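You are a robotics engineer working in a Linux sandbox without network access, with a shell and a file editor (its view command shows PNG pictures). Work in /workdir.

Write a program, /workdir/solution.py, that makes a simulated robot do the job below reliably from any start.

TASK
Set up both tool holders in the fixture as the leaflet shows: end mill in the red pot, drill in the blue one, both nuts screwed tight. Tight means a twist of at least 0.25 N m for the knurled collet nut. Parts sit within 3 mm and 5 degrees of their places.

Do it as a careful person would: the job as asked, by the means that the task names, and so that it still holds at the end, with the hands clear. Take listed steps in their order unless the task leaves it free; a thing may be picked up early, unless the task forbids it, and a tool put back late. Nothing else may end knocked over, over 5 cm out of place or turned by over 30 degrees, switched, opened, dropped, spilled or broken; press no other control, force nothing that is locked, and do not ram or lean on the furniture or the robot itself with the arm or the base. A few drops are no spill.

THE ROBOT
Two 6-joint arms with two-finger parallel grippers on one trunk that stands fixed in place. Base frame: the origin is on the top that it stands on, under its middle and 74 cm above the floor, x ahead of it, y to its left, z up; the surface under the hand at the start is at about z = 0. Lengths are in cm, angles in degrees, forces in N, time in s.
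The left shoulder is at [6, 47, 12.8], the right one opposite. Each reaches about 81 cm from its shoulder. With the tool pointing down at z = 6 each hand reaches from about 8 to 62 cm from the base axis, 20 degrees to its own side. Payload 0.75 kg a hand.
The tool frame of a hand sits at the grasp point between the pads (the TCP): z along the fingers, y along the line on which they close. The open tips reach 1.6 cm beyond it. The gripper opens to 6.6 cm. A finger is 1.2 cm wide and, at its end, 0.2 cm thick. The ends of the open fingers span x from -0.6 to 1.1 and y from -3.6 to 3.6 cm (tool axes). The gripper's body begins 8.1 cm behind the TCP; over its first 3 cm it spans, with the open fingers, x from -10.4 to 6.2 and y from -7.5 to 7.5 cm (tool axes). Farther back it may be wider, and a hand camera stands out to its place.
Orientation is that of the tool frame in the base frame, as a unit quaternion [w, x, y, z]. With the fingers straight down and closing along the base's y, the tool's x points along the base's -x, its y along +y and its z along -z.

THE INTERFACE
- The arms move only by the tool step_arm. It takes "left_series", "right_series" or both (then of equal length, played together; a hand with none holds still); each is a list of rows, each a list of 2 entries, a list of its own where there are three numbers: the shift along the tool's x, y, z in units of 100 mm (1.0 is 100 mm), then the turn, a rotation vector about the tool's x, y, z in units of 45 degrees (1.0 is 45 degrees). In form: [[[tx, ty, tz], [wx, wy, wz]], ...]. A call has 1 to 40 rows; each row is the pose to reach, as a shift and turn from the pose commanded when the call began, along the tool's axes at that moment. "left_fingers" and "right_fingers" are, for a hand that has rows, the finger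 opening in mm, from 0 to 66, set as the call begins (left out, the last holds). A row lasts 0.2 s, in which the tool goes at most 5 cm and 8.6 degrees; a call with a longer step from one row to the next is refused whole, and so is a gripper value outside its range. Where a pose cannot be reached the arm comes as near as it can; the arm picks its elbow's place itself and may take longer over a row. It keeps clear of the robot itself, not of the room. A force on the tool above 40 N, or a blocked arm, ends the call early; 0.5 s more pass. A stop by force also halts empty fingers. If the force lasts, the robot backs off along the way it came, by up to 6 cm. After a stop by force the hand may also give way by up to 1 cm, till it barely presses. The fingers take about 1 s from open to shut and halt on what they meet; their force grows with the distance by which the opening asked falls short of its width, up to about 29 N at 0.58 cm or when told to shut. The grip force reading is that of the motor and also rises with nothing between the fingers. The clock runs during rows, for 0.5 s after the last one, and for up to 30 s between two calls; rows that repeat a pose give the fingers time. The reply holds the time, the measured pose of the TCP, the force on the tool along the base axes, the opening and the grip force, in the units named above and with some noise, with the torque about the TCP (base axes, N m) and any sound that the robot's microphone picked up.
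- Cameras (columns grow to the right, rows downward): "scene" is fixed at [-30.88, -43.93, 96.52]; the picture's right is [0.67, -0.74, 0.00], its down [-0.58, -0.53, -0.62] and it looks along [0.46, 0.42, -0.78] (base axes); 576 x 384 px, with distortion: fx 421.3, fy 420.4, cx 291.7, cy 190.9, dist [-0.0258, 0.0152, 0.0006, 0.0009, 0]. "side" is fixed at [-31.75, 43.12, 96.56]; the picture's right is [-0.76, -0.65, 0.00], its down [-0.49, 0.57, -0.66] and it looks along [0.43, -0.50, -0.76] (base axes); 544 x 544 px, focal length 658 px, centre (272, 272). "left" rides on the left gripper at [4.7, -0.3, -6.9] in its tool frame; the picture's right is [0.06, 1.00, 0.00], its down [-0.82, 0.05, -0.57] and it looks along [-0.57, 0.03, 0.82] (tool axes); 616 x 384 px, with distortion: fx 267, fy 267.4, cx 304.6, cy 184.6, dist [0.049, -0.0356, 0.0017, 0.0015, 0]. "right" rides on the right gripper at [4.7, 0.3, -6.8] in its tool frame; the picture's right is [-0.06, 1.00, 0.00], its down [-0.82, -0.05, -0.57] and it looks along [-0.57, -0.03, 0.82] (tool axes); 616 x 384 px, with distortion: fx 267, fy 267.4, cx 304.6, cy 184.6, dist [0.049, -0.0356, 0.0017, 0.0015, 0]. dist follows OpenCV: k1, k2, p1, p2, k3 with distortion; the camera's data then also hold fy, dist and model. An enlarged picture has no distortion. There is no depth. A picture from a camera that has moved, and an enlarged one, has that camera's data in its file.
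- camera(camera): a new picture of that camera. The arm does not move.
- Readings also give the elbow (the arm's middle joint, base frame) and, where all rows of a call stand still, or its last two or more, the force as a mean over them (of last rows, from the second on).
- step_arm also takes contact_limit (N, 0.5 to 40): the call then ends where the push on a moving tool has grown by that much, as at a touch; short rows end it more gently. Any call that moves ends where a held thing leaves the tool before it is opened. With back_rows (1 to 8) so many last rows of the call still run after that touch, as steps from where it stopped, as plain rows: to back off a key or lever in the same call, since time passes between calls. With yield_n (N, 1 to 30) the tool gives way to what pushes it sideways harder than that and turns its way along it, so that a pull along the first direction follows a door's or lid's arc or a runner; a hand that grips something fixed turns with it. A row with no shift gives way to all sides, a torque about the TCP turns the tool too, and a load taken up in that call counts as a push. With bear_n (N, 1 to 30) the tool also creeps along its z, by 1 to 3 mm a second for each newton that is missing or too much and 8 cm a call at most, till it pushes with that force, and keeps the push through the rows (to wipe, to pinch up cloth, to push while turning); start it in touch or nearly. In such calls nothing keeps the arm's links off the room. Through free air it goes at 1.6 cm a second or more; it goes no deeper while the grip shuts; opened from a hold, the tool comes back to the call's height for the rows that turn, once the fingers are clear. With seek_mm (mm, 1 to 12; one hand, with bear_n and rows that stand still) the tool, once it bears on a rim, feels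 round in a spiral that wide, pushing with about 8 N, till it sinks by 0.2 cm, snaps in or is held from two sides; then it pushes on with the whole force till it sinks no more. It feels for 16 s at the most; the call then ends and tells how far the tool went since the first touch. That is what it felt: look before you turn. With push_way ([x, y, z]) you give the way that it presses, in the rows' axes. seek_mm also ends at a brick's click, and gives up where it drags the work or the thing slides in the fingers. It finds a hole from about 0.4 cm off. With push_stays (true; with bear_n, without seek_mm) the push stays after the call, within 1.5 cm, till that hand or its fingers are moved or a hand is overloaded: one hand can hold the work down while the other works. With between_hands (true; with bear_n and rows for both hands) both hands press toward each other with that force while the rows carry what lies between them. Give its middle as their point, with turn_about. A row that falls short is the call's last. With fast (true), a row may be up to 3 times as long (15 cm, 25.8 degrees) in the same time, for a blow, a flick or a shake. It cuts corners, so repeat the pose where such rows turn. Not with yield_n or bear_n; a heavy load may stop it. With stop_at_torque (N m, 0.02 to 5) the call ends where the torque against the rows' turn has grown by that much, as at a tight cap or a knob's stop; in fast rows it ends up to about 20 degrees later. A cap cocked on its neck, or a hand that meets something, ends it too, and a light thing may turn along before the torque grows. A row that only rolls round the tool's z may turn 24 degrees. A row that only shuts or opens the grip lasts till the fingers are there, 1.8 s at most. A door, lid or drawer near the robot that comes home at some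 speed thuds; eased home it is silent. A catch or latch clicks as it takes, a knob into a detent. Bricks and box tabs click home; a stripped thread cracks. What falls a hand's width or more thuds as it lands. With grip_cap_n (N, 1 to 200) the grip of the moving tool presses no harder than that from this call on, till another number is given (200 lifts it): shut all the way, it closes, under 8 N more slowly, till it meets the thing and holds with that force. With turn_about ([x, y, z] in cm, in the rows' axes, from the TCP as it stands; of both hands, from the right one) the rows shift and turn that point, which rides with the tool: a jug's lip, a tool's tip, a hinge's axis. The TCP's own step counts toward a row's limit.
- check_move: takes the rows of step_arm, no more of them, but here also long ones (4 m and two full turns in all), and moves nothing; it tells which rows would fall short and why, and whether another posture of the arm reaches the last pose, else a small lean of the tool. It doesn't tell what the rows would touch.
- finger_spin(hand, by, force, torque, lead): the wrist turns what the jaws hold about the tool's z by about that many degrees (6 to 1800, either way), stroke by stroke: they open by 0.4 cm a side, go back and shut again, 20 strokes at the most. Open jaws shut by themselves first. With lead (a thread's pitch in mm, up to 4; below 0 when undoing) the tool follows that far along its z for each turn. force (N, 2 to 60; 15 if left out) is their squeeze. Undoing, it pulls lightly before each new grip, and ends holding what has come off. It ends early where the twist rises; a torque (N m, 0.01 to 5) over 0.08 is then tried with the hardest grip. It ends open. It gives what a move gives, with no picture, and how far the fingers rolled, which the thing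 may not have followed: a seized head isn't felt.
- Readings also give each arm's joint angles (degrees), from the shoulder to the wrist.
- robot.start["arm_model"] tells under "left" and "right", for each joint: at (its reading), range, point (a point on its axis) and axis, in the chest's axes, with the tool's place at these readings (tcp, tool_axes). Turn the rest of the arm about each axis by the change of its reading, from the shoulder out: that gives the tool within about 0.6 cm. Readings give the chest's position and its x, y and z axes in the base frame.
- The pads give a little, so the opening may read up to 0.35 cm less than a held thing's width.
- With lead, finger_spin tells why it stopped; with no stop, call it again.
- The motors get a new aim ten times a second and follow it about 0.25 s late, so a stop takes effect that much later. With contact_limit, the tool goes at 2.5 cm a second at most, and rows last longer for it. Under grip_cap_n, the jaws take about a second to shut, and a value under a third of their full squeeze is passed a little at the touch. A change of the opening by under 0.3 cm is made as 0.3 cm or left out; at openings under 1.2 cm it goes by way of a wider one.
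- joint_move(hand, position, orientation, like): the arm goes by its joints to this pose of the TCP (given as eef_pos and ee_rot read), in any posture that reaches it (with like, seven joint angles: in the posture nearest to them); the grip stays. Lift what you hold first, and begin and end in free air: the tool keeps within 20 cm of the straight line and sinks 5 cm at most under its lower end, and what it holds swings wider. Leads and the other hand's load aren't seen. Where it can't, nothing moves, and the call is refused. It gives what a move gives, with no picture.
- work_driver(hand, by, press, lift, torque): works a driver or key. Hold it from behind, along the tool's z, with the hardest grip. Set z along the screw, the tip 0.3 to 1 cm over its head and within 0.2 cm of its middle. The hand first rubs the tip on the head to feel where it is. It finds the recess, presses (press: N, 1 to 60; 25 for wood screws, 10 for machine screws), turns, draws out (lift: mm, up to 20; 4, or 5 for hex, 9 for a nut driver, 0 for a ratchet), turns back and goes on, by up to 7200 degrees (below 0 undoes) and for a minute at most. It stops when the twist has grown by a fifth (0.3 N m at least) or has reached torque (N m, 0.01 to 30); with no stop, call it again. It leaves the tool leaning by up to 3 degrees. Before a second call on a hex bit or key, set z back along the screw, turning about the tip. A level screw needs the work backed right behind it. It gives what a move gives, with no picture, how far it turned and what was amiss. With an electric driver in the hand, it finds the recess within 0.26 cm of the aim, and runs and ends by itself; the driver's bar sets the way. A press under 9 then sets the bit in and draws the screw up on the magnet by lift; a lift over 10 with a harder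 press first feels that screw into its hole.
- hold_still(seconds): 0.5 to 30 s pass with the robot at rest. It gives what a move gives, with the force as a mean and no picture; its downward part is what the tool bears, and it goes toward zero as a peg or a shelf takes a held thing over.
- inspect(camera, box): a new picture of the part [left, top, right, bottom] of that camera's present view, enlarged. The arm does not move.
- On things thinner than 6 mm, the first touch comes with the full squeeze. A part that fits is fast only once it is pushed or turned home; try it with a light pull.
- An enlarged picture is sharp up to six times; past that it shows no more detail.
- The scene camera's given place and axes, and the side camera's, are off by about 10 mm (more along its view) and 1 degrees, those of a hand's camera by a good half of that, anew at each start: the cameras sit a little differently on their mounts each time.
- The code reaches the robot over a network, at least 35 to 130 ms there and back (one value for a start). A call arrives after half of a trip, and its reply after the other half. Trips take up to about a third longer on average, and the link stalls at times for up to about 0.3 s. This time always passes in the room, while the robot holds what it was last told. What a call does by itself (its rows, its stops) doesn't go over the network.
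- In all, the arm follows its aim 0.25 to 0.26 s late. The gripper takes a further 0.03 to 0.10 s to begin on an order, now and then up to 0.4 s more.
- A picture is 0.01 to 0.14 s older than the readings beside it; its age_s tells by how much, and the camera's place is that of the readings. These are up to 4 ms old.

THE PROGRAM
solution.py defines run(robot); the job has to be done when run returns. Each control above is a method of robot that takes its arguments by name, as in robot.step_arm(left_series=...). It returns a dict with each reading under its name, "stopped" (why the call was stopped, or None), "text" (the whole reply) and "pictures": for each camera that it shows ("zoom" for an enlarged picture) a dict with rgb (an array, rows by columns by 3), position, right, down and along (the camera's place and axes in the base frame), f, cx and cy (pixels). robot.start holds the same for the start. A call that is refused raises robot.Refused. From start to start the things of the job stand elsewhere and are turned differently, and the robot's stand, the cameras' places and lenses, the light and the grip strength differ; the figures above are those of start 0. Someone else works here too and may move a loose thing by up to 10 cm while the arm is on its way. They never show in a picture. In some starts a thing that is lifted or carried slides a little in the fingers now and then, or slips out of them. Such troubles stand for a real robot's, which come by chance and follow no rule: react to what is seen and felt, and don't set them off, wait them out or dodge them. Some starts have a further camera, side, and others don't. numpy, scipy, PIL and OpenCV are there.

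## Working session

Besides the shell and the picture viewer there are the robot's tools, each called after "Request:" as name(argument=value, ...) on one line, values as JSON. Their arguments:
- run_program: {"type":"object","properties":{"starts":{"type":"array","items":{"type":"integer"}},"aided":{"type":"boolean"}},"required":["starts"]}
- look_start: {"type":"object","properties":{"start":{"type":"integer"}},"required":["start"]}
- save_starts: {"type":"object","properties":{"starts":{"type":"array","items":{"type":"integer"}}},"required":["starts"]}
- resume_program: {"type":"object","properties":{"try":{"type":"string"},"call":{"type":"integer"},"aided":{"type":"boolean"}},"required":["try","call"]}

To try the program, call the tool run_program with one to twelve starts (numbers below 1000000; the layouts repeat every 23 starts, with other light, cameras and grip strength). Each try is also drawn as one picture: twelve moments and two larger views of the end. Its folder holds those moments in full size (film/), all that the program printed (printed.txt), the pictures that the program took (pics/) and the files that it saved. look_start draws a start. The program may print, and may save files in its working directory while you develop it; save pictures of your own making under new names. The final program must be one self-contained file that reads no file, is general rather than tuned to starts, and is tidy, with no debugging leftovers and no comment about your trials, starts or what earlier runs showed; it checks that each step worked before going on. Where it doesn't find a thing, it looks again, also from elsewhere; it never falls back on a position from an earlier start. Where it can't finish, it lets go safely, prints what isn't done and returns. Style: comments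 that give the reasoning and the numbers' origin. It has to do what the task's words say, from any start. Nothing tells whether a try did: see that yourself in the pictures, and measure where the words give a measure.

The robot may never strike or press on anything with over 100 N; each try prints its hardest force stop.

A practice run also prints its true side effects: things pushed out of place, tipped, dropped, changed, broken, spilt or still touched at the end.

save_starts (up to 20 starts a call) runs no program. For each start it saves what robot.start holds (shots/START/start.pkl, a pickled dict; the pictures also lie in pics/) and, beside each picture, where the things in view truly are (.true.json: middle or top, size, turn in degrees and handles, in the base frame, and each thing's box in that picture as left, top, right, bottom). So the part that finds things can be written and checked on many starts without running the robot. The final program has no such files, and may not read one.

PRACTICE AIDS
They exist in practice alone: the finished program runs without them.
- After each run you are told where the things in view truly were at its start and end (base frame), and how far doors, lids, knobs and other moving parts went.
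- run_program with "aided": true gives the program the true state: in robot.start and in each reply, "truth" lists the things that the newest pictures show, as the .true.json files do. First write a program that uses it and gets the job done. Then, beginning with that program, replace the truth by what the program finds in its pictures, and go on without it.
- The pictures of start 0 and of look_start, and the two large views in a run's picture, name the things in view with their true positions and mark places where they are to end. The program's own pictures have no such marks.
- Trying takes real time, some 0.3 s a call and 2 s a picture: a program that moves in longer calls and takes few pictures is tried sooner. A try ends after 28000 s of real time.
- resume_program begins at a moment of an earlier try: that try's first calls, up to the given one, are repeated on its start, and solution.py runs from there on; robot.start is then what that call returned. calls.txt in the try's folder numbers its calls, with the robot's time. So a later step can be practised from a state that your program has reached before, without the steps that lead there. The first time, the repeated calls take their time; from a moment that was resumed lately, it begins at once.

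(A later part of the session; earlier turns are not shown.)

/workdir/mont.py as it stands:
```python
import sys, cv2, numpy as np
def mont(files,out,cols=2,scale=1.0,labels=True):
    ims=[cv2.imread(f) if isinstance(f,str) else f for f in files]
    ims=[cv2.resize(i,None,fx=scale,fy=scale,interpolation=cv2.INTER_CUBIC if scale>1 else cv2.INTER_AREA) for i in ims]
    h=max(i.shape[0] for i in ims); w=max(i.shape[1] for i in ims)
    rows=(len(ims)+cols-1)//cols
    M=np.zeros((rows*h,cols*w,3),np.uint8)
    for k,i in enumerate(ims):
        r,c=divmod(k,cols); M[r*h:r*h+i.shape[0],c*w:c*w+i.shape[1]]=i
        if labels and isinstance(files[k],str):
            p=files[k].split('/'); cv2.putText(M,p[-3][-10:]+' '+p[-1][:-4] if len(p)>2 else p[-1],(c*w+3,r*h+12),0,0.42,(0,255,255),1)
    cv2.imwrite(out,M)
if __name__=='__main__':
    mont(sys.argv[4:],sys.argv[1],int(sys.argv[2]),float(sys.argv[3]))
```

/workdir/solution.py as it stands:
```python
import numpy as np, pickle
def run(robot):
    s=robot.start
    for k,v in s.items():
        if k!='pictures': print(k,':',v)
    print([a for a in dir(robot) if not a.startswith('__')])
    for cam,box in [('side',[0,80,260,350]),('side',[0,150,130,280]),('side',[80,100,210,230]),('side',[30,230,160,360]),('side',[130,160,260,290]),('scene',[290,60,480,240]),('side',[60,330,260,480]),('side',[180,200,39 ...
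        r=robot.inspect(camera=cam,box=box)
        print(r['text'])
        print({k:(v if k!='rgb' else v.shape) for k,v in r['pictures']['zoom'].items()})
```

View /workdir/v/a.png

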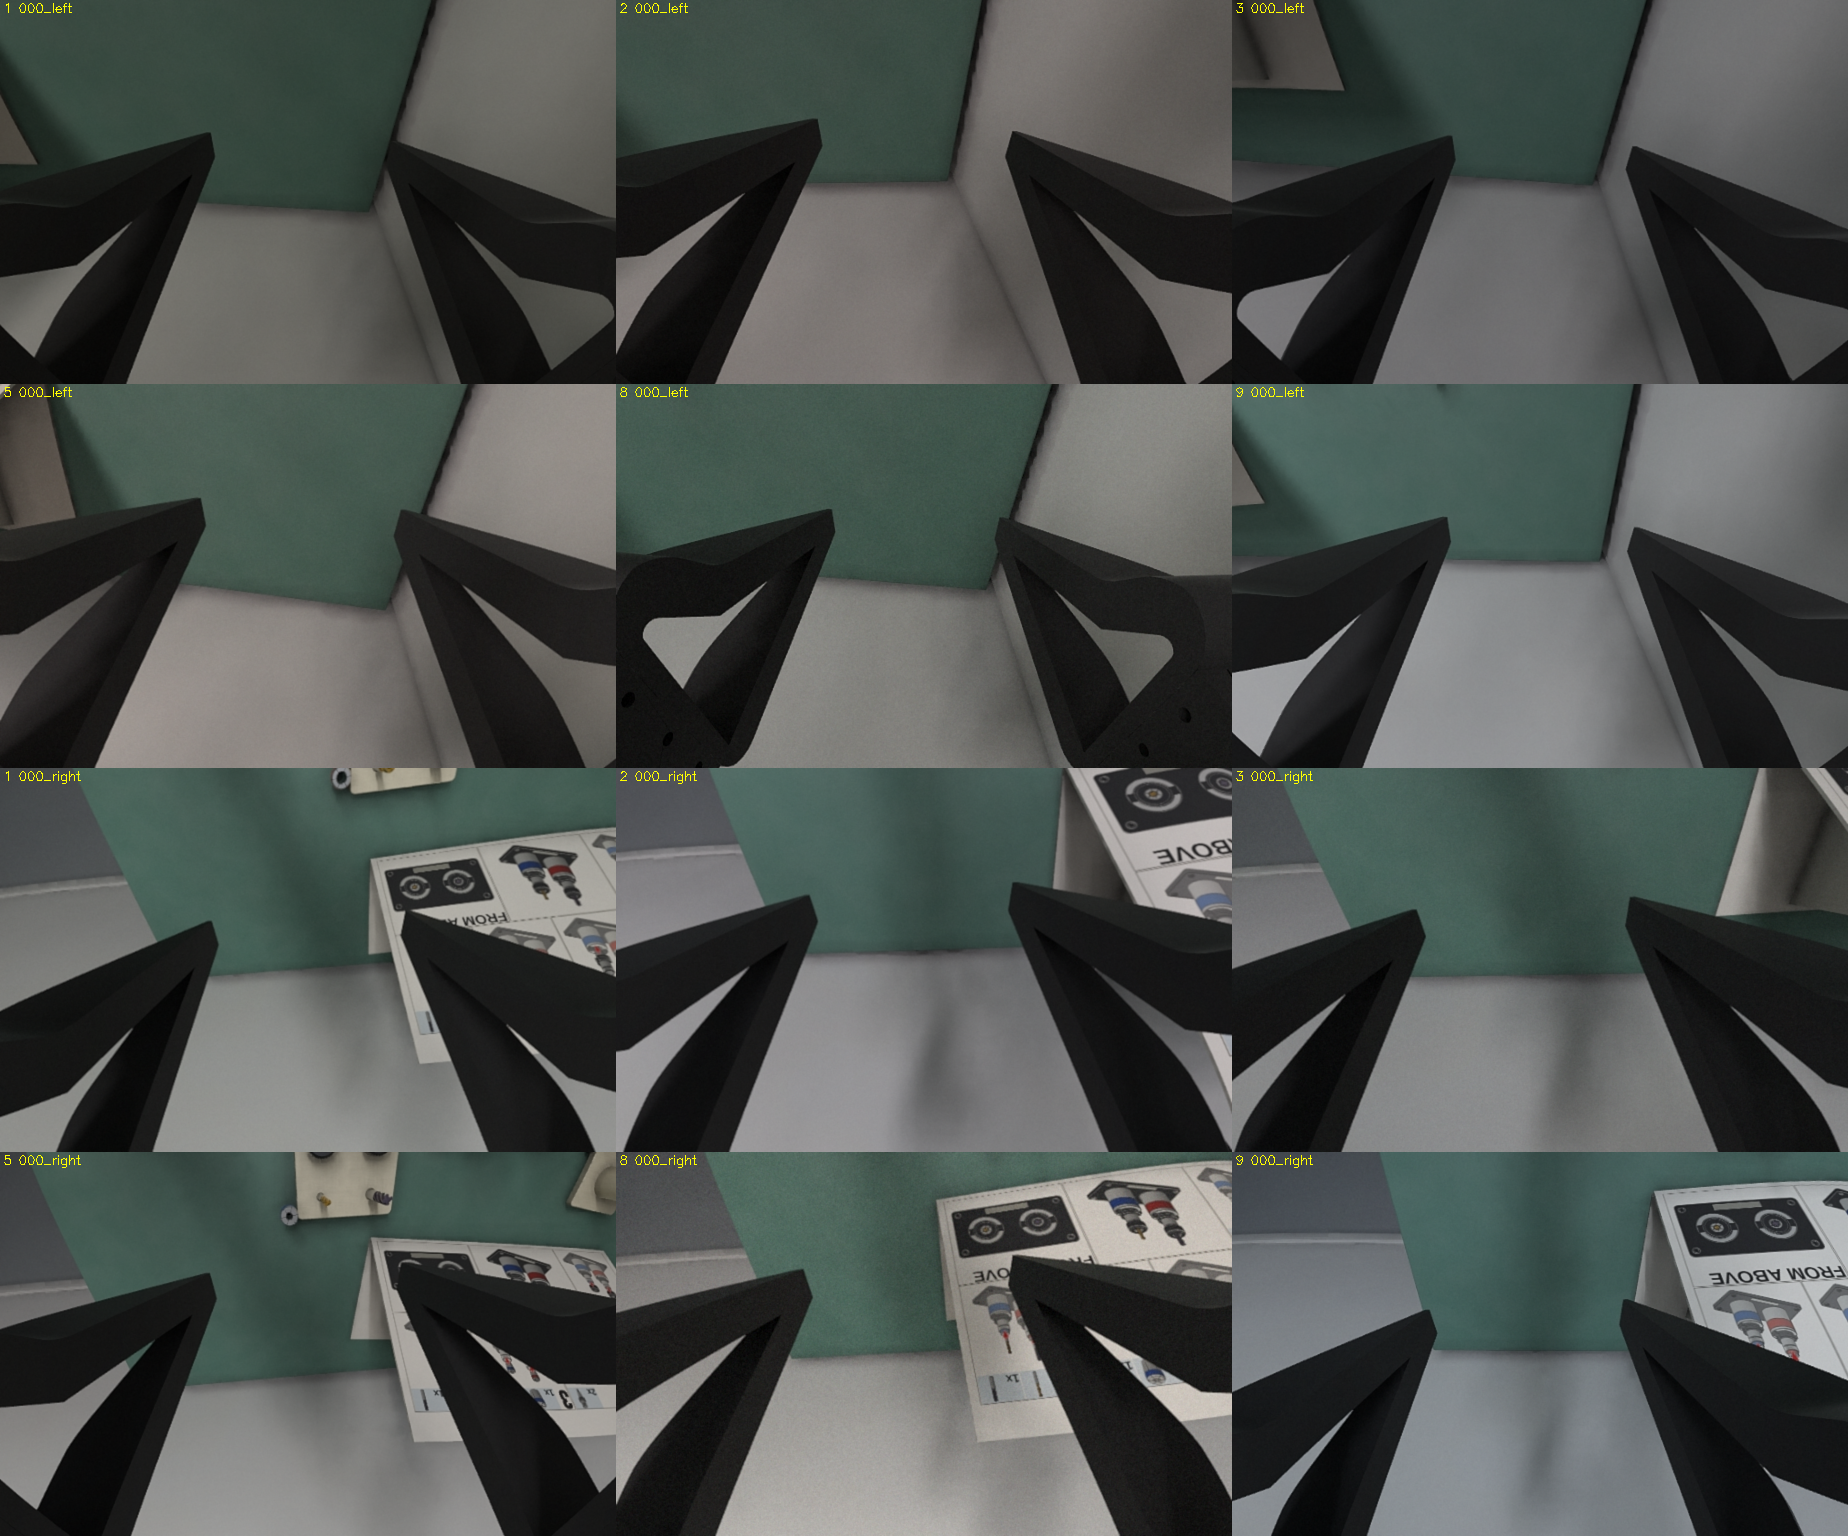

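```bash
mkdir -p /workdir/src /workdir/exp; cd /workdir; cat > exp/base.py <<'E'
import numpy as np, pickle, time, cv2
from scipy.spatial.transform import Rotation as Rot
np.set_printoptions(precision=2,suppress=True,linewidth=160)
def Rq(q): return Rot.from_quat([q[1],q[2],q[3],q[0]]).as_matrix()
def qR(R):
    q=Rot.from_matrix(R).as_quat(); return [q[3],q[0],q[1],q[2]]
def rv(v): return Rot.from_rotvec(v).as_matrix()
def vr(R): return Rot.from_matrix(R).as_rotvec()
def Rz(a): return rv([0,0,np.radians(a)])
def Ry(a): return rv([0,np.radians(a),0])
def Rx(a): return rv([np.radians(a),0,0])
SH={'left':np.array([6,47,12.8]),'right':np.array([6,-47,12.8])}
SG={'left':np.array([-1,1,1,-1,1,-1]),'right':np.ones(6)}
def fk(h,q7):
    q=np.array(q7)[[0,1,3,4,5,6]]*SG[h]
    R=Rz(q[0])@Ry(q[1]); p=SH[h]+R@[5.955,0,30]
    R=R@Ry(q[2]); p=p+R@[0,0,30]
    R=R@Rz(q[3])@Ry(q[4])@Rz(q[5]); return p+R@[0,0,20],R
def down(h,p,pitch=180,roll=0):
    d=np.array(p)-SH[h]
    return Rz(np.degrees(np.arctan2(d[1],d[0])))@Ry(pitch)@Rz(roll)
class Bot:
    def __init__(s,robot):
        s.r=robot; s.log=[]; s.last=robot.start; s.npic=0
        s.log.append(('start',{},s.strip(robot.start)))
        s.cmd={h:(np.array(s.last[h+'_eef_pos'],float),Rq(s.last[h+'_ee_rot'])) for h in SH}
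    def strip(s,r):
        o={k:v for k,v in r.items() if k!='pictures'}
        o['pictures']={c:{k:v for k,v in p.items() if k!='rgb'} for c,p in (r.get('pictures') or {}).items()}
        return o
    def call(s,name,**kw):
        t=time.time()
        r=getattr(s.r,name)(**kw)
        o=s.strip(r); o['real']=time.time()-t; o['cmd']=dict(s.cmd)
        s.log.append((name,kw,o))
        if 'left_eef_pos' in r: s.last=r
        return r
    def save(s): pickle.dump(s.log,open('log.pkl','wb'))
    def pose(s,h): return np.array(s.last[h+'_eef_pos']),Rq(s.last[h+'_ee_rot'])
    def move(s,h,p=None,R=None,step=2.5,ang=7,hold=2,grip=None,**kw):
        p0,R0=s.cmd[h]; p=p0 if p is None else np.array(p,float); R=R0 if R is None else R
        d=R0.T@(p-p0); w=vr(R0.T@R)
        n=int(max(1,np.ceil(np.linalg.norm(d)/step),np.ceil(np.degrees(np.linalg.norm(w))/ang)))
        if n>36:
            s.move(h,(p0+p)/2,R0@rv(w/2),step,ang,0,grip,**kw); return s.move(h,p,R,step,ang,hold,grip,**kw)
        ts=list(np.arange(1,n+1)/n)+[1]*hold
        rows=[[list(map(float,d*t/10)),list(map(float,w*t/(np.pi/4)))] for t in ts]
        kw[h+'_series']=rows
        if grip is not None: kw[h+'_fingers']=grip
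        s.cmd[h]=(p,R)
        r=s.call('step_arm',**kw)
        pm,Rm=s.pose(h)
        print(len(s.log)-1,h,'cmd',p,'err',pm-p,np.degrees(vr(Rm@R.T)),'F',r[h+'_ft_force'],'M',r[h+'_moment'],'w',r[h+'_grip_width'],r[h+'_grasp_force'],'q',r[h+'_joint angles'],r['stopped'],list(r.get('pictures') or []),'t',r['time'],round(s.log[-1][2]['real'],1))
        return r
E
cat exp/base.py - > solution.py <<'E'
def run(robot):
    b=Bot(robot)
    try:
        h='right'
        r=b.move(h,[20,-38,28],down(h,[20,-38,28])); print(r['text'])
        r=b.call('camera',camera=h); print(r['text'], list(r))
        b.move(h,[15,-30,18],down(h,[15,-30,18]))
        b.call('camera',camera=h)
        b.call('inspect',camera=h,box=[154,0,462,192])
        b.move(h,[16,-18,20],down(h,[16,-18,20]))
        b.call('camera',camera=h)
        b.move(h,[15,-11,15],down(h,[15,-11,15]))
        b.call('camera',camera=h)
        b.call('inspect',camera=h,box=[154,0,462,192])
        b.move(h,[17,-12,15],down(h,[17,-12,15],150))
        b.call('camera',camera=h)
        b.move(h,[17,-16,17],down(h,[17,-16,17],130))
        b.call('camera',camera=h)
        b.move(h,[15,-30,25],down(h,[15,-30,25]))
        for g in (50,30,15,0,66):
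            b.move(h,grip=g,hold=4); b.call('camera',camera=h)
        h='left'
        b.move(h,[20,30,25],down(h,[20,30,25]))
        b.call('camera',camera=h)
        b.move(h,[19,24,12],down(h,[19,24,12]))
        b.call('camera',camera=h)
        b.call('inspect',camera=h,box=[154,0,462,192])
        b.move(h,[19,24,12],down(h,[19,24,12],180,-60))
        b.call('camera',camera=h)
        b.call('inspect',camera=h,box=[154,0,462,192])
        b.call('inspect',camera='side',box=[60,350,160,470])
        b.call('camera',camera='side')
        b.call('camera',camera='scene')
        for d in ([0.1,0,0],[0.1,0,0],[0.1,0,0],[0.1,0,0],[0.1,0,0],[-0.1,0,0],[-0.1,0,0],[-0.1,0,0],[-0.1,0,0],[-0.1,0,0],[-0.1,0,0],[-0.1,0,0],[0,0,.2],[0,0,.2],[0,0,.2],[0,0,.2],[0,0,-.2],[0,0,-.2],[0,0,-.2],[0,0,-.2]):
            b.move(h,b.cmd[h][0]+d)
        r=b.call('hold_still',seconds=2); print(r['text'])
        r=b.call('check_move',left_series=[[[0,0,-1],[0,0,0]],[[-5,0,0],[0,0,0]]]); print(r)
    finally:
        b.save()
E
```

```text
(no output)
```

Request:
run_program(starts=[0], aided=true)

```text
start 0: the program ran to its end; ended at 59 s after 58 calls; force stops 0; side effects: none; picture: runs/003_start0/film.png
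truly, at the start (base frame, cm): tightening fixture middle [18.3, -9.0, 5.0], turned 0.0 degrees; tool holder middle [20.2, 17.2, 2.3], turned -130.0 degrees; red collet middle [9.7, -24.7, 2.5], turned -82.0 degrees; end mill middle [22.6, -23.0, 4.9], turned -82.0 degrees; tool holder middle [20.3, 23.9, 1.9], turned -6.0 degrees; blue collet middle [10.6, -31.6, 2.5], turned -82.0 degrees; twist drill middle [23.5, -29.9, 4.9], turned -82.0 degrees; knurled collet nut middle [16.2, -23.8, 3.3], turned -82.0 degrees; knurled collet nut middle [17.2, -30.7, 3.3], turned -82.0 degrees; collet board middle [16.3, -27.3, 1.2], turned -82.0 degrees
truly, at the end (base frame, cm): tightening fixture middle [18.3, -9.0, 5.0], turned 0.0 degrees; tool holder middle [20.2, 17.2, 2.3], turned -130.0 degrees; red collet middle [9.7, -24.7, 2.5], turned -82.0 degrees; end mill middle [22.6, -23.0, 4.9], turned -82.0 degrees; tool holder middle [20.3, 23.9, 1.9], turned -6.0 degrees; blue collet middle [10.6, -31.6, 2.5], turned -82.0 degrees; twist drill middle [23.5, -29.9, 4.9], turned -82.0 degrees; knurled collet nut middle [16.2, -23.8, 3.3], turned -82.0 degrees; knurled collet nut middle [17.2, -30.7, 3.3], turned -82.0 degrees; collet board middle [16.3, -27.3, 1.2], turned -82.0 degrees; taper stand middle [15.1, 11.1, 4.3], turned -92.0 degrees; tool set leaflet middle [44.6, -7.1, 13.3], turned -89.0 degrees
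9.7, 53.9]
left_elbow: [10.69, 45.4, 42.99]
right_eef_pos: [14.98, -30.11, 24.88]
right_ee_rot: [0.002, -0.517, 0.856, -0.004]
right_ft_force: [1.0, 0.5, 0.3]
right_mean force: [-0.06, -0.33, 0.07]
right_moment: [0.03, 0.03, -0.02]
right_grip_width: 6.61
right_grasp_force: 0.1
right_joint angles: [62.6, -31.6, 0.0, 115.2, -0.6, 96.5, 0.3]
right_elbow: [1.11, -56.5, 41.49]
chest position: [0.01, 0.0, 12.8]
chest axes: [[1.0, 0.0, 0.0], [0.0, 1.0, 0.0], [0.0, 0.0, 1.0]]
hardest press of base, trunk or arm so far: 87 N
stops so far: 1
{'stopped': None, 'text': 'left hand would fall short: row 2 (row 2: the arm is stretched; short by 19.6 cm and 0.0 degrees; no clear posture reaches the last pose from here)', 'left hand would fall short': 'row 2 (row 2: the arm is stretched; short by 19.6 cm and 0.0 degrees; no clear posture reaches the last pose from here)', 'truth': [{'name': 'tightening fixture', 'centre': [18.3, -9.0, 5.0], 'size': [20.0, 11.0, 10.0], 'yaw': 0.0, 'tilt': 0, 'foot_top_z': [0.0, 10.0]}, {'name': 'tool holder', 'centre': [20.2, 17.2, 2.3], 'size': [4.3, 4.6, 12.9], 'yaw': -130.0, 'tilt': 90, 'foot_top_z': [-0.7, 5.3]}, {'name': 'red collet', 'centre': [9.7, -24.7, 2.5], 'size': [2.4, 2.4, 3.4], 'yaw': -82.0, 'tilt': 0, 'foot_top_z': [0.8, 4.2]}, {'name': 'end mill', 'centre': [22.6, -23.0, 4.9], 'size': [1.2, 1.2, 8.3], 'yaw': -82.0, 'tilt': 0, 'foot_top_z': [0.8, 9.1]}, {'name': 'tool holder', 'centre': [20.3, 23.9, 1.9], 'size': [4.3, 4.6, 12.9], 'yaw': -6.0, 'tilt': 77, 'foot_top_z': [-1.6, 5.5]}, {'name': 'blue collet', 'centre': [10.6, -31.6, 2.5], 'size': [2.4, 2.4, 3.4], 'yaw': -82.0, 'tilt': 0, 'foot_top_z': [0.8, 4.2]}, {'name': 'twist drill', 'centre': [23.5, -29.9, 4.9], 'size': [0.8, 0.8, 8.2], 'yaw': -82.0, 'tilt': 0, 'foot_top_z': [0.8, 9.0]},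 {'name': 'knurled collet nut', 'centre': [16.2, -23.8, 3.3], 'size': [4.1, 4.1, 2.4], 'yaw': -82.0, 'tilt': 0, 'foot_top_z': [2.1, 4.5]}, {'name': 'knurled collet nut', 'centre': [17.2, -30.7, 3.3], 'size': [4.1, 4.1, 2.4], 'yaw': -82.0, 'tilt': 0, 'foot_top_z': [2.1, 4.5]}, {'name': 'collet board', 'centre': [16.3, -27.3, 1.2], 'size': [13.5, 19.0, 2.4], 'yaw': -82.0, 'tilt': 0, 'foot_top_z': [0.0, 2.5]}, {'name': 'taper stand', 'centre': [15.1, 11.1, 4.3], 'size': [9.0, 17.0, 8.7], 'yaw': -92.0, 'tilt': 0, 'foot_top_z': [0.0, 8.7]}, {'name': 'tool set leaflet', 'centre': [44.6, -7.1, 13.3], 'size': [42.0, 19.3, 26.5], 'yaw': -89.0, 'tilt': 0, 'foot_top_z': [0.0, 26.5]}], 'pictures': {}}
```

```bash
cd /workdir; d=$(ls -d runs/* | tail -1); cat $d/printed.txt | cut -c1-330; ls $d $d/pics | tr '\n' ' '
```

```text
1 right cmd [ 20. -38.  28.] err [ 0.18  0.15 -0.12] [-0.25  0.05  0.04] F [6.7, 2.2, 5.0] M [0.17, -0.12, 0.05] w 6.61 0.1 q [33.0, -34.7, 0.0, 111.2, -0.2, 103.8, 0.1] None [] t 2.2 2.0
time: 2.2
left_eef_pos: [39.69, 47.05, 25.56]
left_ee_rot: [-0.011, 0.0, 1.0, -0.001]
left_ft_force: [-3.9, -0.9, -3.0]
left_mean force: [-5.05, -0.48, -3.97]
left_moment: [0.0, -0.16, 0.01]
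left_grip_width: 6.61
left_grasp_force: 0.0
left_joint angles: [-0.1, -3.2, 0.0, 88.6, 0.1, 96.0, -0.2]
left_elbow: [10.31, 47.0, 43.12]
right_eef_pos: [20.18, -37.85, 27.88]
right_ee_rot: [-0.001, -0.282, 0.959, -0.002]
right_ft_force: [6.7, 2.2, 5.0]
right_mean force: [5.98, 2.82, 4.37]
right_moment: [0.17, -0.12, 0.05]
right_grip_width: 6.61
right_grasp_force: 0.1
right_joint angles: [33.0, -34.7, 0.0, 111.2, -0.2, 103.8, 0.1]
right_elbow: [-4.2, -53.61, 40.89]
right joints allow a turn about the tool's z of: [170.0, -170.0]
chest position: [0.01, 0.0, 12.8]
chest axes: [[1.0, 0.0, 0.0], [0.0, 1.0, 0.0], [0.0, 0.0, 1.0]]
taken ['stopped', 'text', 'taken', 'truth', 'pictures']
3 right cmd [ 15. -30.  18.] err [ 0.13 -0.08  0.36] [ 0.32 -0.75 -0.41] F [0.3, -1.2, 3.7] M [-0.27, 0.11, 0.02] w 6.61 0.1 q [62.2, -32.0, 0.0, 127.8, -0.5, 83.6, 0.5] None [] t 4.5 1.9
6 right cmd [ 16. -18.  20.] err [ 0.05 -0.23 -0.25] [-0.49 -0.49 -0.61] F [-1.7, -8.1, -3.9] M [0.26, 0.0, -0.03] w 6.61 0.1 q [71.2, -9.8, 0.0, 106.7, -0.7, 83.4, 0.8] None [] t 6.6 1.6
8 right cmd [ 15. -11.  15.] err [ 0.09 -0.44 -0.28] [-0.63 -0.49 -0.51] F [-2.0, -7.2, -1.1] M [-0.22, 0.08, -0.05] w 6.61 0.1 q [76.0, 3.7, 0.0, 101.1, -0.6, 75.8, 0.6] None [] t 8.5 1.7
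11 right cmd [ 17. -12.  15.] err [ 0.02 -0.03 -0.98] [-1.69 -0.14  0.07] F [2.3, 9.9, 0.2] M [-0.26, 0.11, 0.0] w 6.61 0.0 q [72.9, -12.0, 0.0, 125.2, -1.0, 38.5, 0.6] None [] t 10.6 1.7
13 right cmd [ 17. -16.  17.] err [-0.1  -0.13 -0.75] [-1.76 -0.23  0.24] F [3.0, 7.7, 0.5] M [-0.23, 0.15, 0.02] w 6.61 0.0 q [71.0, -29.4, 0.0, 143.7, -2.7, 17.4, 2.1] None [] t 12.3 1.2
15 right cmd [ 15. -30.  25.] err [-0.12 -0.15 -0.14] [-0.18 -0.37  0.06] F [-3.0, -4.1, -6.1] M [0.24, -0.02, -0.05] w 6.61 0.1 q [62.7, -31.8, 0.0, 115.3, -0.4, 96.5, 0.4] None [] t 14.9 1.8
16 right cmd [ 15. -30.  25.] err [-0.11 -0.13 -0.11] [-0.18 -0.37  0.06] F [-1.0, -3.3, -3.3] M [0.12, 0.01, 0.0] w 5.0 0.1 q [62.7, -31.8, 0.0, 115.2, -0.4, 96.5, 0.4] None [] t 16.7 1.2
18 right cmd [ 15. -30.  25.] err [-0.1  -0.12 -0.09] [-0.12 -0.47  0.06] F [-1.6, -3.0, -3.7] M [0.15, -0.02, -0.01] w 3.01 0.0 q [62.7, -31.7, 0.0, 115.2, -0.4, 96.6, 0.4] None [] t 18.6 1.3
20 right cmd [ 15. -30.  25.] err [-0.04 -0.13 -0.09] [-0.12 -0.47  0.  ] F [-2.2, -1.2, -0.7] M [-0.02, 0.12, -0.02] w 1.49 0.1 q [62.5, -31.7, 0.0, 115.2, -0.4, 96.6, 0.3] None [] t 20.4 1.3
22 right cmd [ 15. -30.  25.] err [-0.04 -0.13 -0.09] [-0.12 -0.47  0.  ] F [-0.2, -0.8, 0.6] M [0.02, 0.06, -0.01] w 0.0 22.5 q [62.5, -31.7, 0.0, 115.2, -0.5, 96.6, 0.3] None [] t 22.3 1.2
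24 right cmd [ 15. -30.  25.] err [-0.04 -0.13 -0.09] [-0.12 -0.47  0.  ] F [0.0, -1.1, 0.3] M [0.04, 0.11, -0.02] w 6.61 0.1 q [62.5, -31.7, 0.0, 115.2, -0.5, 96.5, 0.3] None [] t 24.8 1.7
26 left cmd [20. 30. 25.] err [14.12 12.02 -0.26] [ 0.85  1.79 36.05] F [-5.9, 2.9, -3.1] M [0.0, 0.2, -0.02] w 6.61 0.0 q [10.0, -12.7, 0.0, 100.1, 0.2, 94.4, -4.5] stopped in row 6 (left hand): the arm was blocked (upper arm on something outside); the commanded pose is now the measured one [] t 27.5 1.8
28 left cmd [19. 24. 12.] err [17.45 12.7   0.09] [ 0.55  1.17 36.4 ] F [0.6, 0.7, 3.4] M [0.05, 0.25, 0.03] w 6.61 0.2 q [18.6, -2.4, 0.0, 113.9, 0.3, 69.9, -5.7] None [] t 29.7 1.5
31 left cmd [19. 24. 12.] err [17.48 12.6  -0.13] [ 0.59  1.28 35.8 ] F [-0.7, -0.5, 2.5] M [0.08, 0.1, -0.01] w 6.61 0.0 q [18.6, -2.2, 0.0, 114.0, 0.4, 69.5, 53.7] None [] t 32.6 1.8
37 left cmd [19.1 24.  12. ] err [17.38 12.61 -0.14] [ 0.59  1.39 35.8 ] F [-1.9, -0.1, 0.0] M [0.02, -0.11, -0.03] w 6.61 0.1 q [18.6, -2.2, 0.0, 114.0, 0.4, 69.5, 53.7] None [] t 34.2 0.8
38 left cmd [19.2 24.  12. ] err [17.3  12.64 -0.14] [ 0.59  1.39 35.8 ] F [-5.3, 1.3, -0.5] M [0.01, -0.15, -0.04] w 6.61 0.1 q [18.5, -2.1, 0.0, 114.0, 0.4, 69.5, 53.7] None [] t 35.4 0.9
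39 left cmd [19.3 24.  12. ] err [17.26 12.75 -0.2 ] [ 0.59  1.39 35.91] F [-5.8, 1.7, -0.1] M [0.03, 0.04, -0.02] w 6.61 0.0 q [18.3, -2.0, 0.0, 114.0, 0.4, 69.5, 53.6] None [] t 36.6 0.8
40 left cmd [19.4 24.  12. ] err [17.18 12.85 -0.21] [ 0.59  1.39 35.91] F [-5.6, 0.5, -0.2] M [0.03, -0.03, 0.0] w 6.61 0.0 q [18.1, -1.9, 0.0, 113.9, 0.4, 69.5, 53.4] None [] t 37.8 0.8
41 left cmd [19.5 24.  12. ] err [17.1  12.85 -0.24] [ 0.59  1.51 35.91] F [-6.2, 1.9, -0.7] M [0.07, -0.02, -0.02] w 6.61 0.0 q [18.1, -1.9, 0.0, 113.9, 0.4, 69.5, 53.3] None [] t 39.0 0.8
42 left cmd [19.4 24.  12. ] err [17.23 12.84 -0.23] [ 0.59  1.51 36.05] F [-6.3, 1.0, -1.4] M [0.06, -0.02, -0.01] w 6.61 0.1 q [18.1, -1.8, 0.0, 113.8, 0.4, 69.5, 53.3] None [] t 40.2 1.6
43 left cmd [19.3 24.  12. ] err [17.38 12.86 -0.23] [ 0.59  1.51 36.05] F [-3.1, 0.5, 0.7] M [0.06, 0.04, -0.04] w 6.61 0.1 q [18.1, -1.8, 0.0, 113.8, 0.4, 69.5, 53.3] None [] t 41.3 1.1
44 left cmd [19.2 24.  12. ] err [17.48 12.86 -0.23] [ 0.59  1.51 36.05] F [-0.2, 0.7, 1.1] M [0.06, 0.05, -0.03] w 6.61 0.0 q [18.1, -1.8, 0.0, 113.8, 0.4, 69.5, 53.3] None [] t 42.5 1.0
45 left cmd [19.1 24.  12. ] err [17.52 12.74 -0.24] [ 0.59  1.51 36.05] F [3.2, -0.5, 2.5] M [0.09, 0.1, -0.04] w 6.61 0.0 q [18.3, -1.8, 0.0, 113.8, 0.4, 69.5, 53.6] None [] t 43.7 0.9
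46 left cmd [19. 24. 12.] err [17.5  12.69 -0.32] [ 0.71  1.63 36.05] F [3.9, -0.1, 3.0] M [0.11, 0.16, -0.06] w 6.61 0.1 q [18.4, -1.8, 0.0, 114.0, 0.4, 69.5, 53.7] None [] t 44.9 0.9
47 left cmd [18.9 24.  12. ] err [17.57 12.59 -0.3 ] [ 0.71  1.63 36.05] F [3.4, -1.0, 2.3] M [0.13, 0.1, -0.03] w 6.61 0.1 q [18.6, -1.8, 0.0, 114.0, 0.4, 69.5, 53.9] None [] t 46.1 1.5
48 left cmd [18.8 24.  12. ] err [17.65 12.59 -0.32] [ 0.82  1.63 36.05] F [3.8, -1.4, 1.9] M [0.09, 0.08, 0.0] w 6.61 0.1 q [18.6, -1.8, 0.0, 114.0, 0.4, 69.5, 53.9] None [] t 47.2 1.0
49 left cmd [18.8 24.  12.2] err [17.62 12.59 -0.52] [ 0.82  1.63 36.05] F [2.1, -0.6, -0.3] M [0.01, -0.23, -0.05] w 6.61 0.0 q [18.7, -1.8, 0.0, 114.1, 0.4, 69.5, 53.9] None [] t 48.4 0.9
50 left cmd [18.8 24.  12.4] err [17.42 12.66 -0.73] [ 1.18  2.21 36.05] F [0.1, -0.1, -2.6] M [-0.05, -0.25, -0.03] w 6.61 0.1 q [18.7, -1.8, 0.0, 114.1, 0.4, 70.1, 53.9] None [] t 49.6 0.9
51 left cmd [18.8 24.  12.6] err [17.36 12.64 -0.9 ] [ 1.18  2.33 36.05] F [-0.3, 1.3, -3.8] M [-0.05, -0.21, -0.06] w 6.61 0.0 q [18.7, -1.8, 0.0, 114.0, 0.4, 70.4, 53.9] None [] t 50.8 0.9
52 left cmd [18.8 24.  12.8] err [17.39 12.63 -0.9 ] [ 1.29  2.32 36.05] F [-0.8, 0.5, -4.3] M [-0.04, -0.21, -0.04] w 6.61 0.1 q [18.7, -1.9, 0.0, 113.7, 0.4, 70.8, 53.9] None [] t 52.0 1.7
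53 left cmd [18.8 24.  12.6] err [17.42 12.62 -0.68] [ 1.18  2.33 36.05] F [3.1, -1.1, -1.8] M [0.08, 0.19, -0.04] w 6.61 0.1 q [18.7, -1.9, 0.0, 113.6, 0.4, 70.8, 53.9] None [] t 53.1 1.1
54 left cmd [18.8 24.  12.4] err [17.53 12.59 -0.5 ] [ 0.94  1.98 36.05] F [5.2, -1.7, 1.3] M [0.07, 0.19, -0.02] w 6.61 0.0 q [18.7, -1.9, 0.0, 113.6, 0.4, 70.4, 53.9] None [] t 54.3 0.9
55 left cmd [18.8 24.  12.2] err [17.61 12.56 -0.34] [ 0.82  1.74 35.91] F [4.3, -0.4, 2.1] M [0.07, 0.2, -0.03] w 6.61 0.0 q [18.7, -1.9, 0.0, 113.8, 0.4, 70.0, 53.9] None [] t 55.5 0.8
56 left cmd [18.8 24.  12. ] err [17.63 12.54 -0.26] [ 0.82  1.63 35.91] F [3.8, -0.6, 2.8] M [0.09, 0.22, -0.04] w 6.61 0.0 q [18.7, -1.9, 0.0, 113.9, 0.4, 69.7, 53.9] None [] t 56.7 1.0
time: 59.2
left_eef_pos: [36.39, 36.55, 11.71]
left_ee_rot: [-0.015, -0.304, 0.953, 0.006]
left_ft_force: [2.1, -0.8, 2.1]
left_mean force: [3.31, -1.06, 2.26]
left_moment: [0.11, 0.13, -0.03]
left_grip_width: 6.61
left_grasp_force: 0.1
left_joint angles: [18.7, -1.9, 0.0, 114.0, 0.5, 69.7, 53.9]
left_elbow: [10.69, 45.4, 42.99]
right_eef_pos: [14.98, -30.11, 24.88]
right_ee_rot: [0.002, -0.517, 0.856, -0.004]
right_ft_force: [1.0, 0.5, 0.3]
right_mean force: [-0.06, -0.33, 0.07]
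right_moment: [0.03, 0.03, -0.02]
right_grip_width: 6.61
right_grasp_force: 0.1
right_joint angles: [62.6, -31.6, 0.0, 115.2, -0.6, 96.5, 0.3]
right_elbow: [1.11, -56.5, 41.49]
chest position: [0.01, 0.0, 12.8]
chest axes: [[1.0, 0.0, 0.0], [0.0, 1.0, 0.0], [0.0, 0.0, 1.0]]
hardest press of base, trunk or arm so far: 87 N
stops so far: 1
{'stopped': None, 'text': 'left hand would fall short: row 2 (row 2: the arm is stretched; short by 19.6 cm and 0.0 degrees; no clear posture reaches the last pose from here)', 'left hand would fall short': 'row 2 (row 2: the arm is stretched; short by 19.6 cm and 0.0 degrees; no clear posture reaches the last pose from here)', 
runs/003_start0: calls.txt film film.png log.pkl pics printed.txt solution.py  runs/003_start0/pics: 000_left.json 000_left.png 000_right.json 000_right.png 000_scene.json 000_scene.png 000_side.json 000_side.png 002_right.json 002_right.png 004_right.json 004_right.png 005_zoom.json 005_zoom.png 008_right.json 008_right.png 010_right.json 010_right.png 011_zoom.json 011_zoom.png 013_right.json 013_right.png 016_right.json 016_right.png 019_right.json 019_right.png 022_right.json 022_right.png 024_right.json 024_right.png 026_right.json 026_right.png 029_right.json 029_right.png 031_left.json 031_left.png 033_left.json 033_left.png 035_zoom.json 035_zoom.png 037_left.json 037_left.png 038_zoom.json 038_zoom.png 039_zoom.json 039_zoom.png 040_side.json 040_side.png 041_scene.json 041_scene.png 
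```

```bash
cd /workdir; ls runs/003_start0/film; python3 mont.py v/a.png 2 1.5 runs/003_start0/pics/04{0_side,1_scene}.png runs/003_start0/film/0[56]* 
```

```text
00_0s.png
01_7s.png
02_12s.png
03_19s.png
04_25s.png
05_30s.png
06_33s.png
07_39s.png
08_45s.png
09_51s.png
10_57s.png
11_59s.png
```

View /workdir/runs/003_start0/film.png

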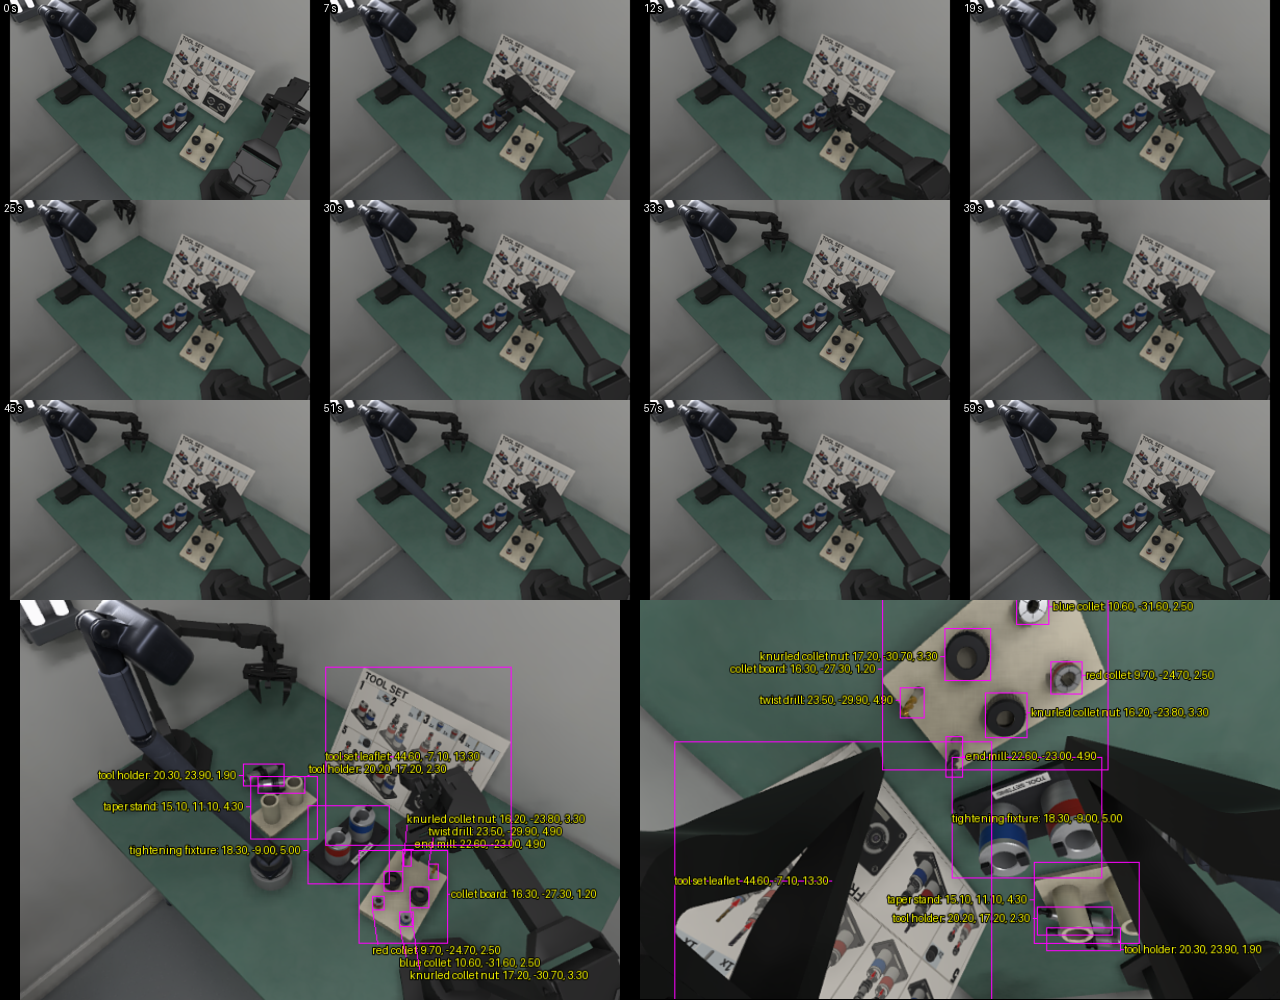

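View /workdir/v/a.png

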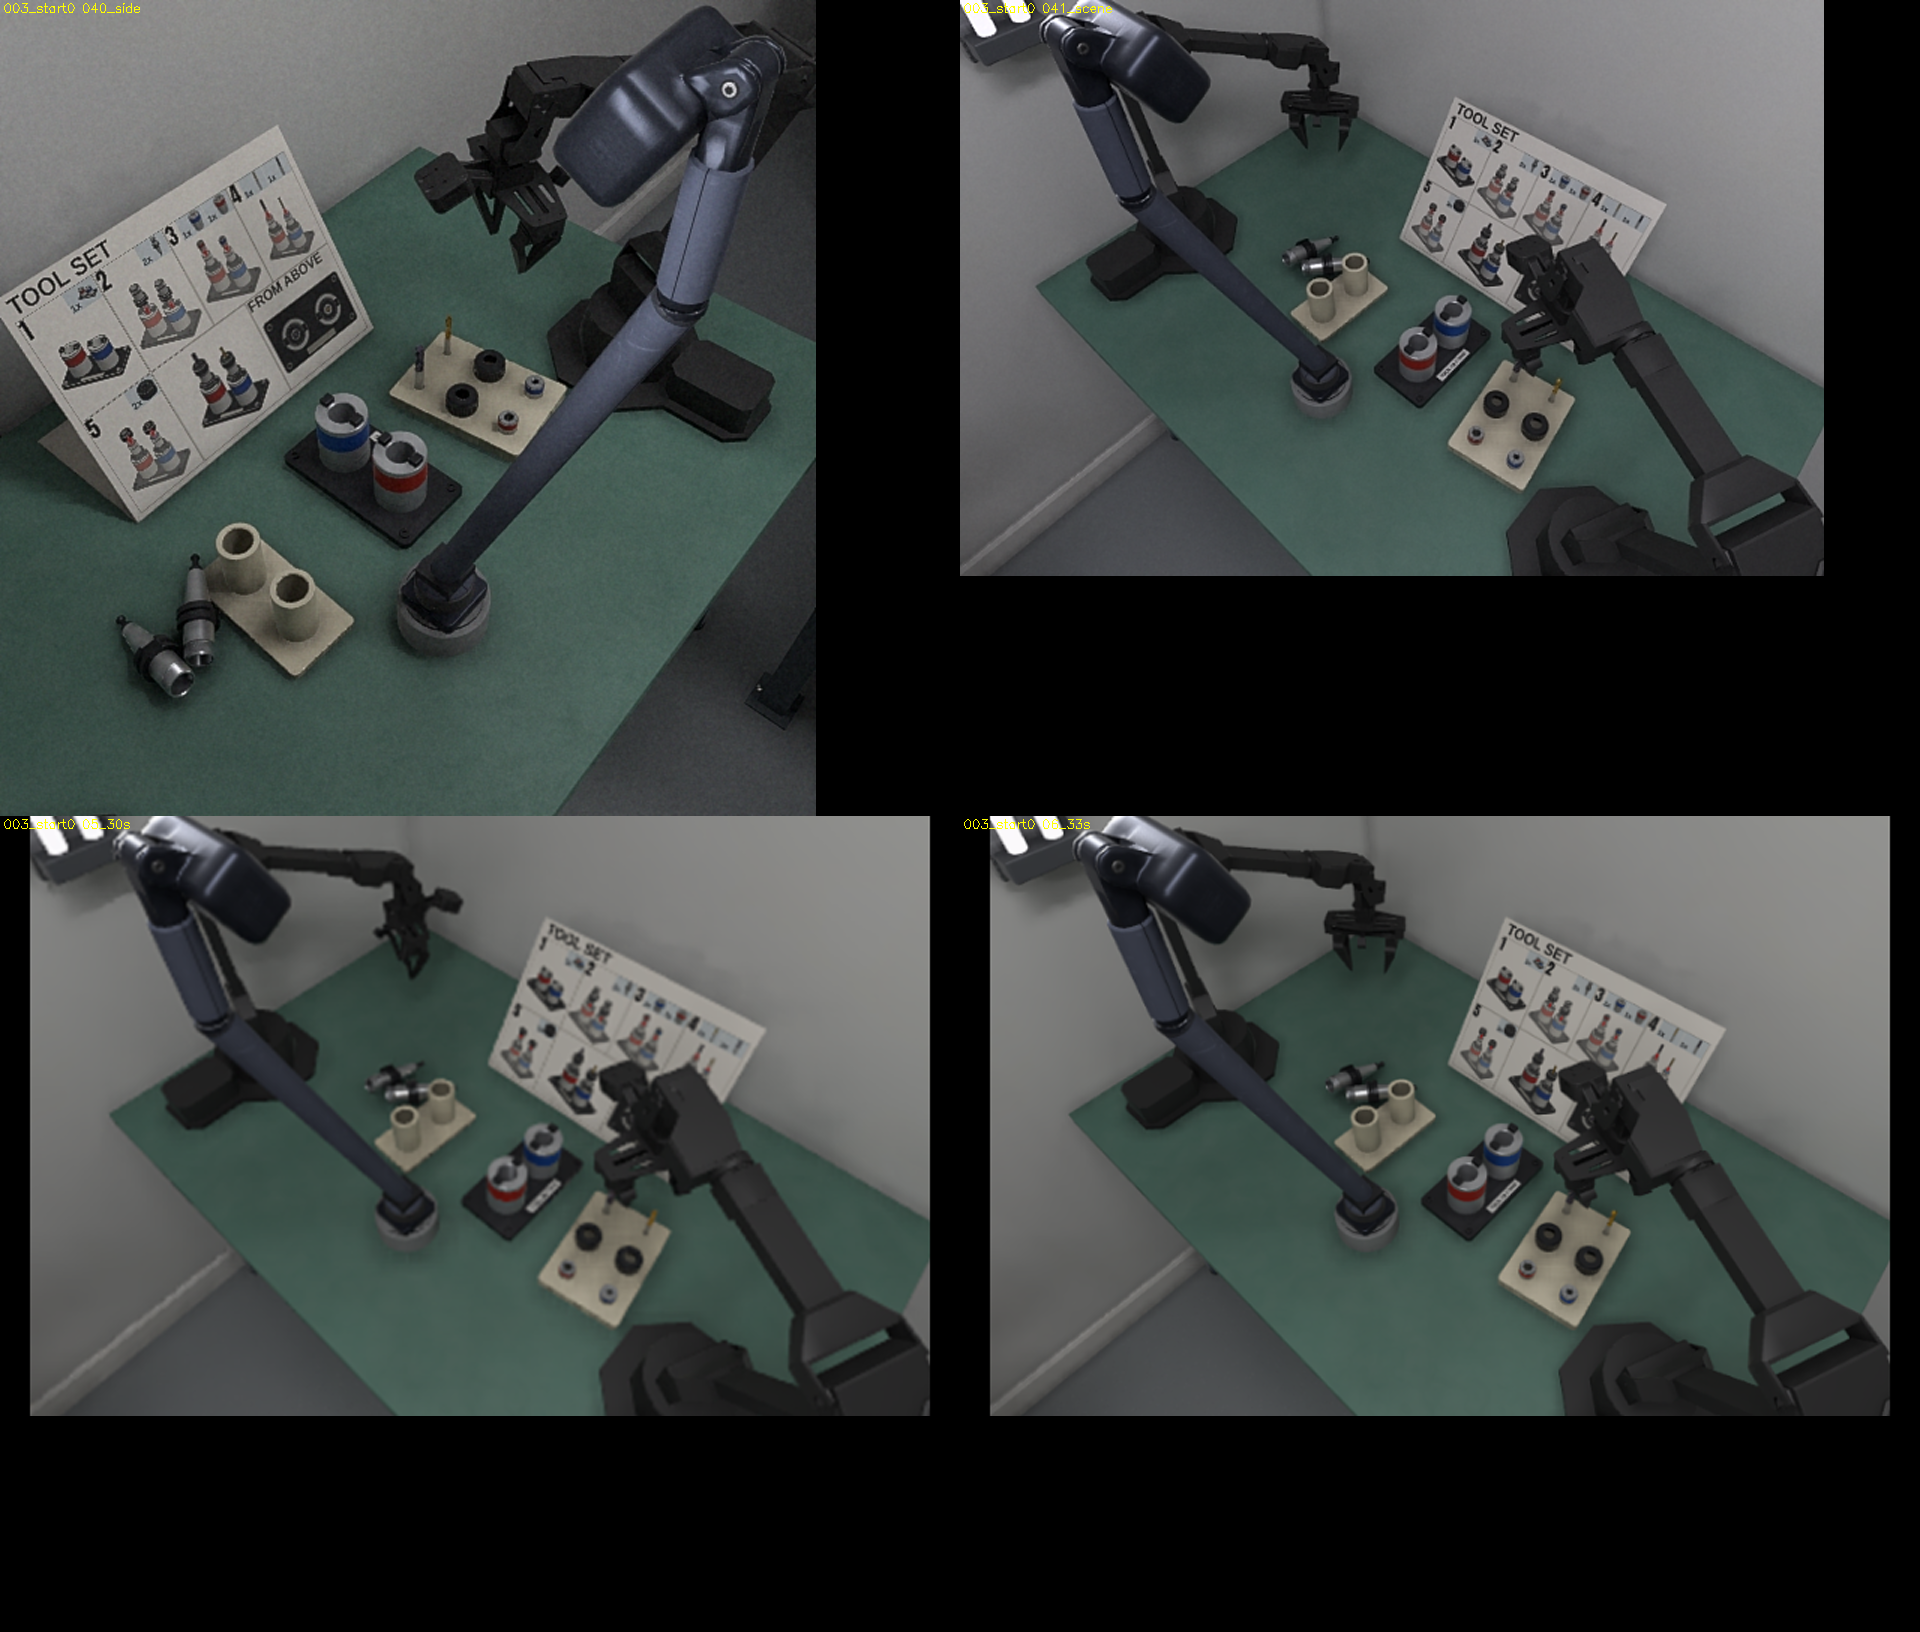

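```bash
cd /workdir; python3 - <<'E'
import cv2,numpy as np
from mont import mont
ims=[]
for f,box in [('shots/10/pics/000_side.png',(30,0,302,320)),('shots/7/pics/000_side.png',(0,0,272,320)),('shots/5/pics/000_side.png',(150,0,422,320)),('shots/19/pics/000_scene.png',(60,0,332,320)),('shots/13/pics/000_side.png',(0,0,272,320)),('shots/10/pics/000_scene.png',(150,0,422,320))]:
    i=cv2.imread(f)[box[1]:box[3],box[0]:box[2]]
    i=(255*(i/255.)**0.7).astype(np.uint8)
    ims.append(i)
mont(ims,'v/a.png',3,2)
E
```

```text
(no output)
```

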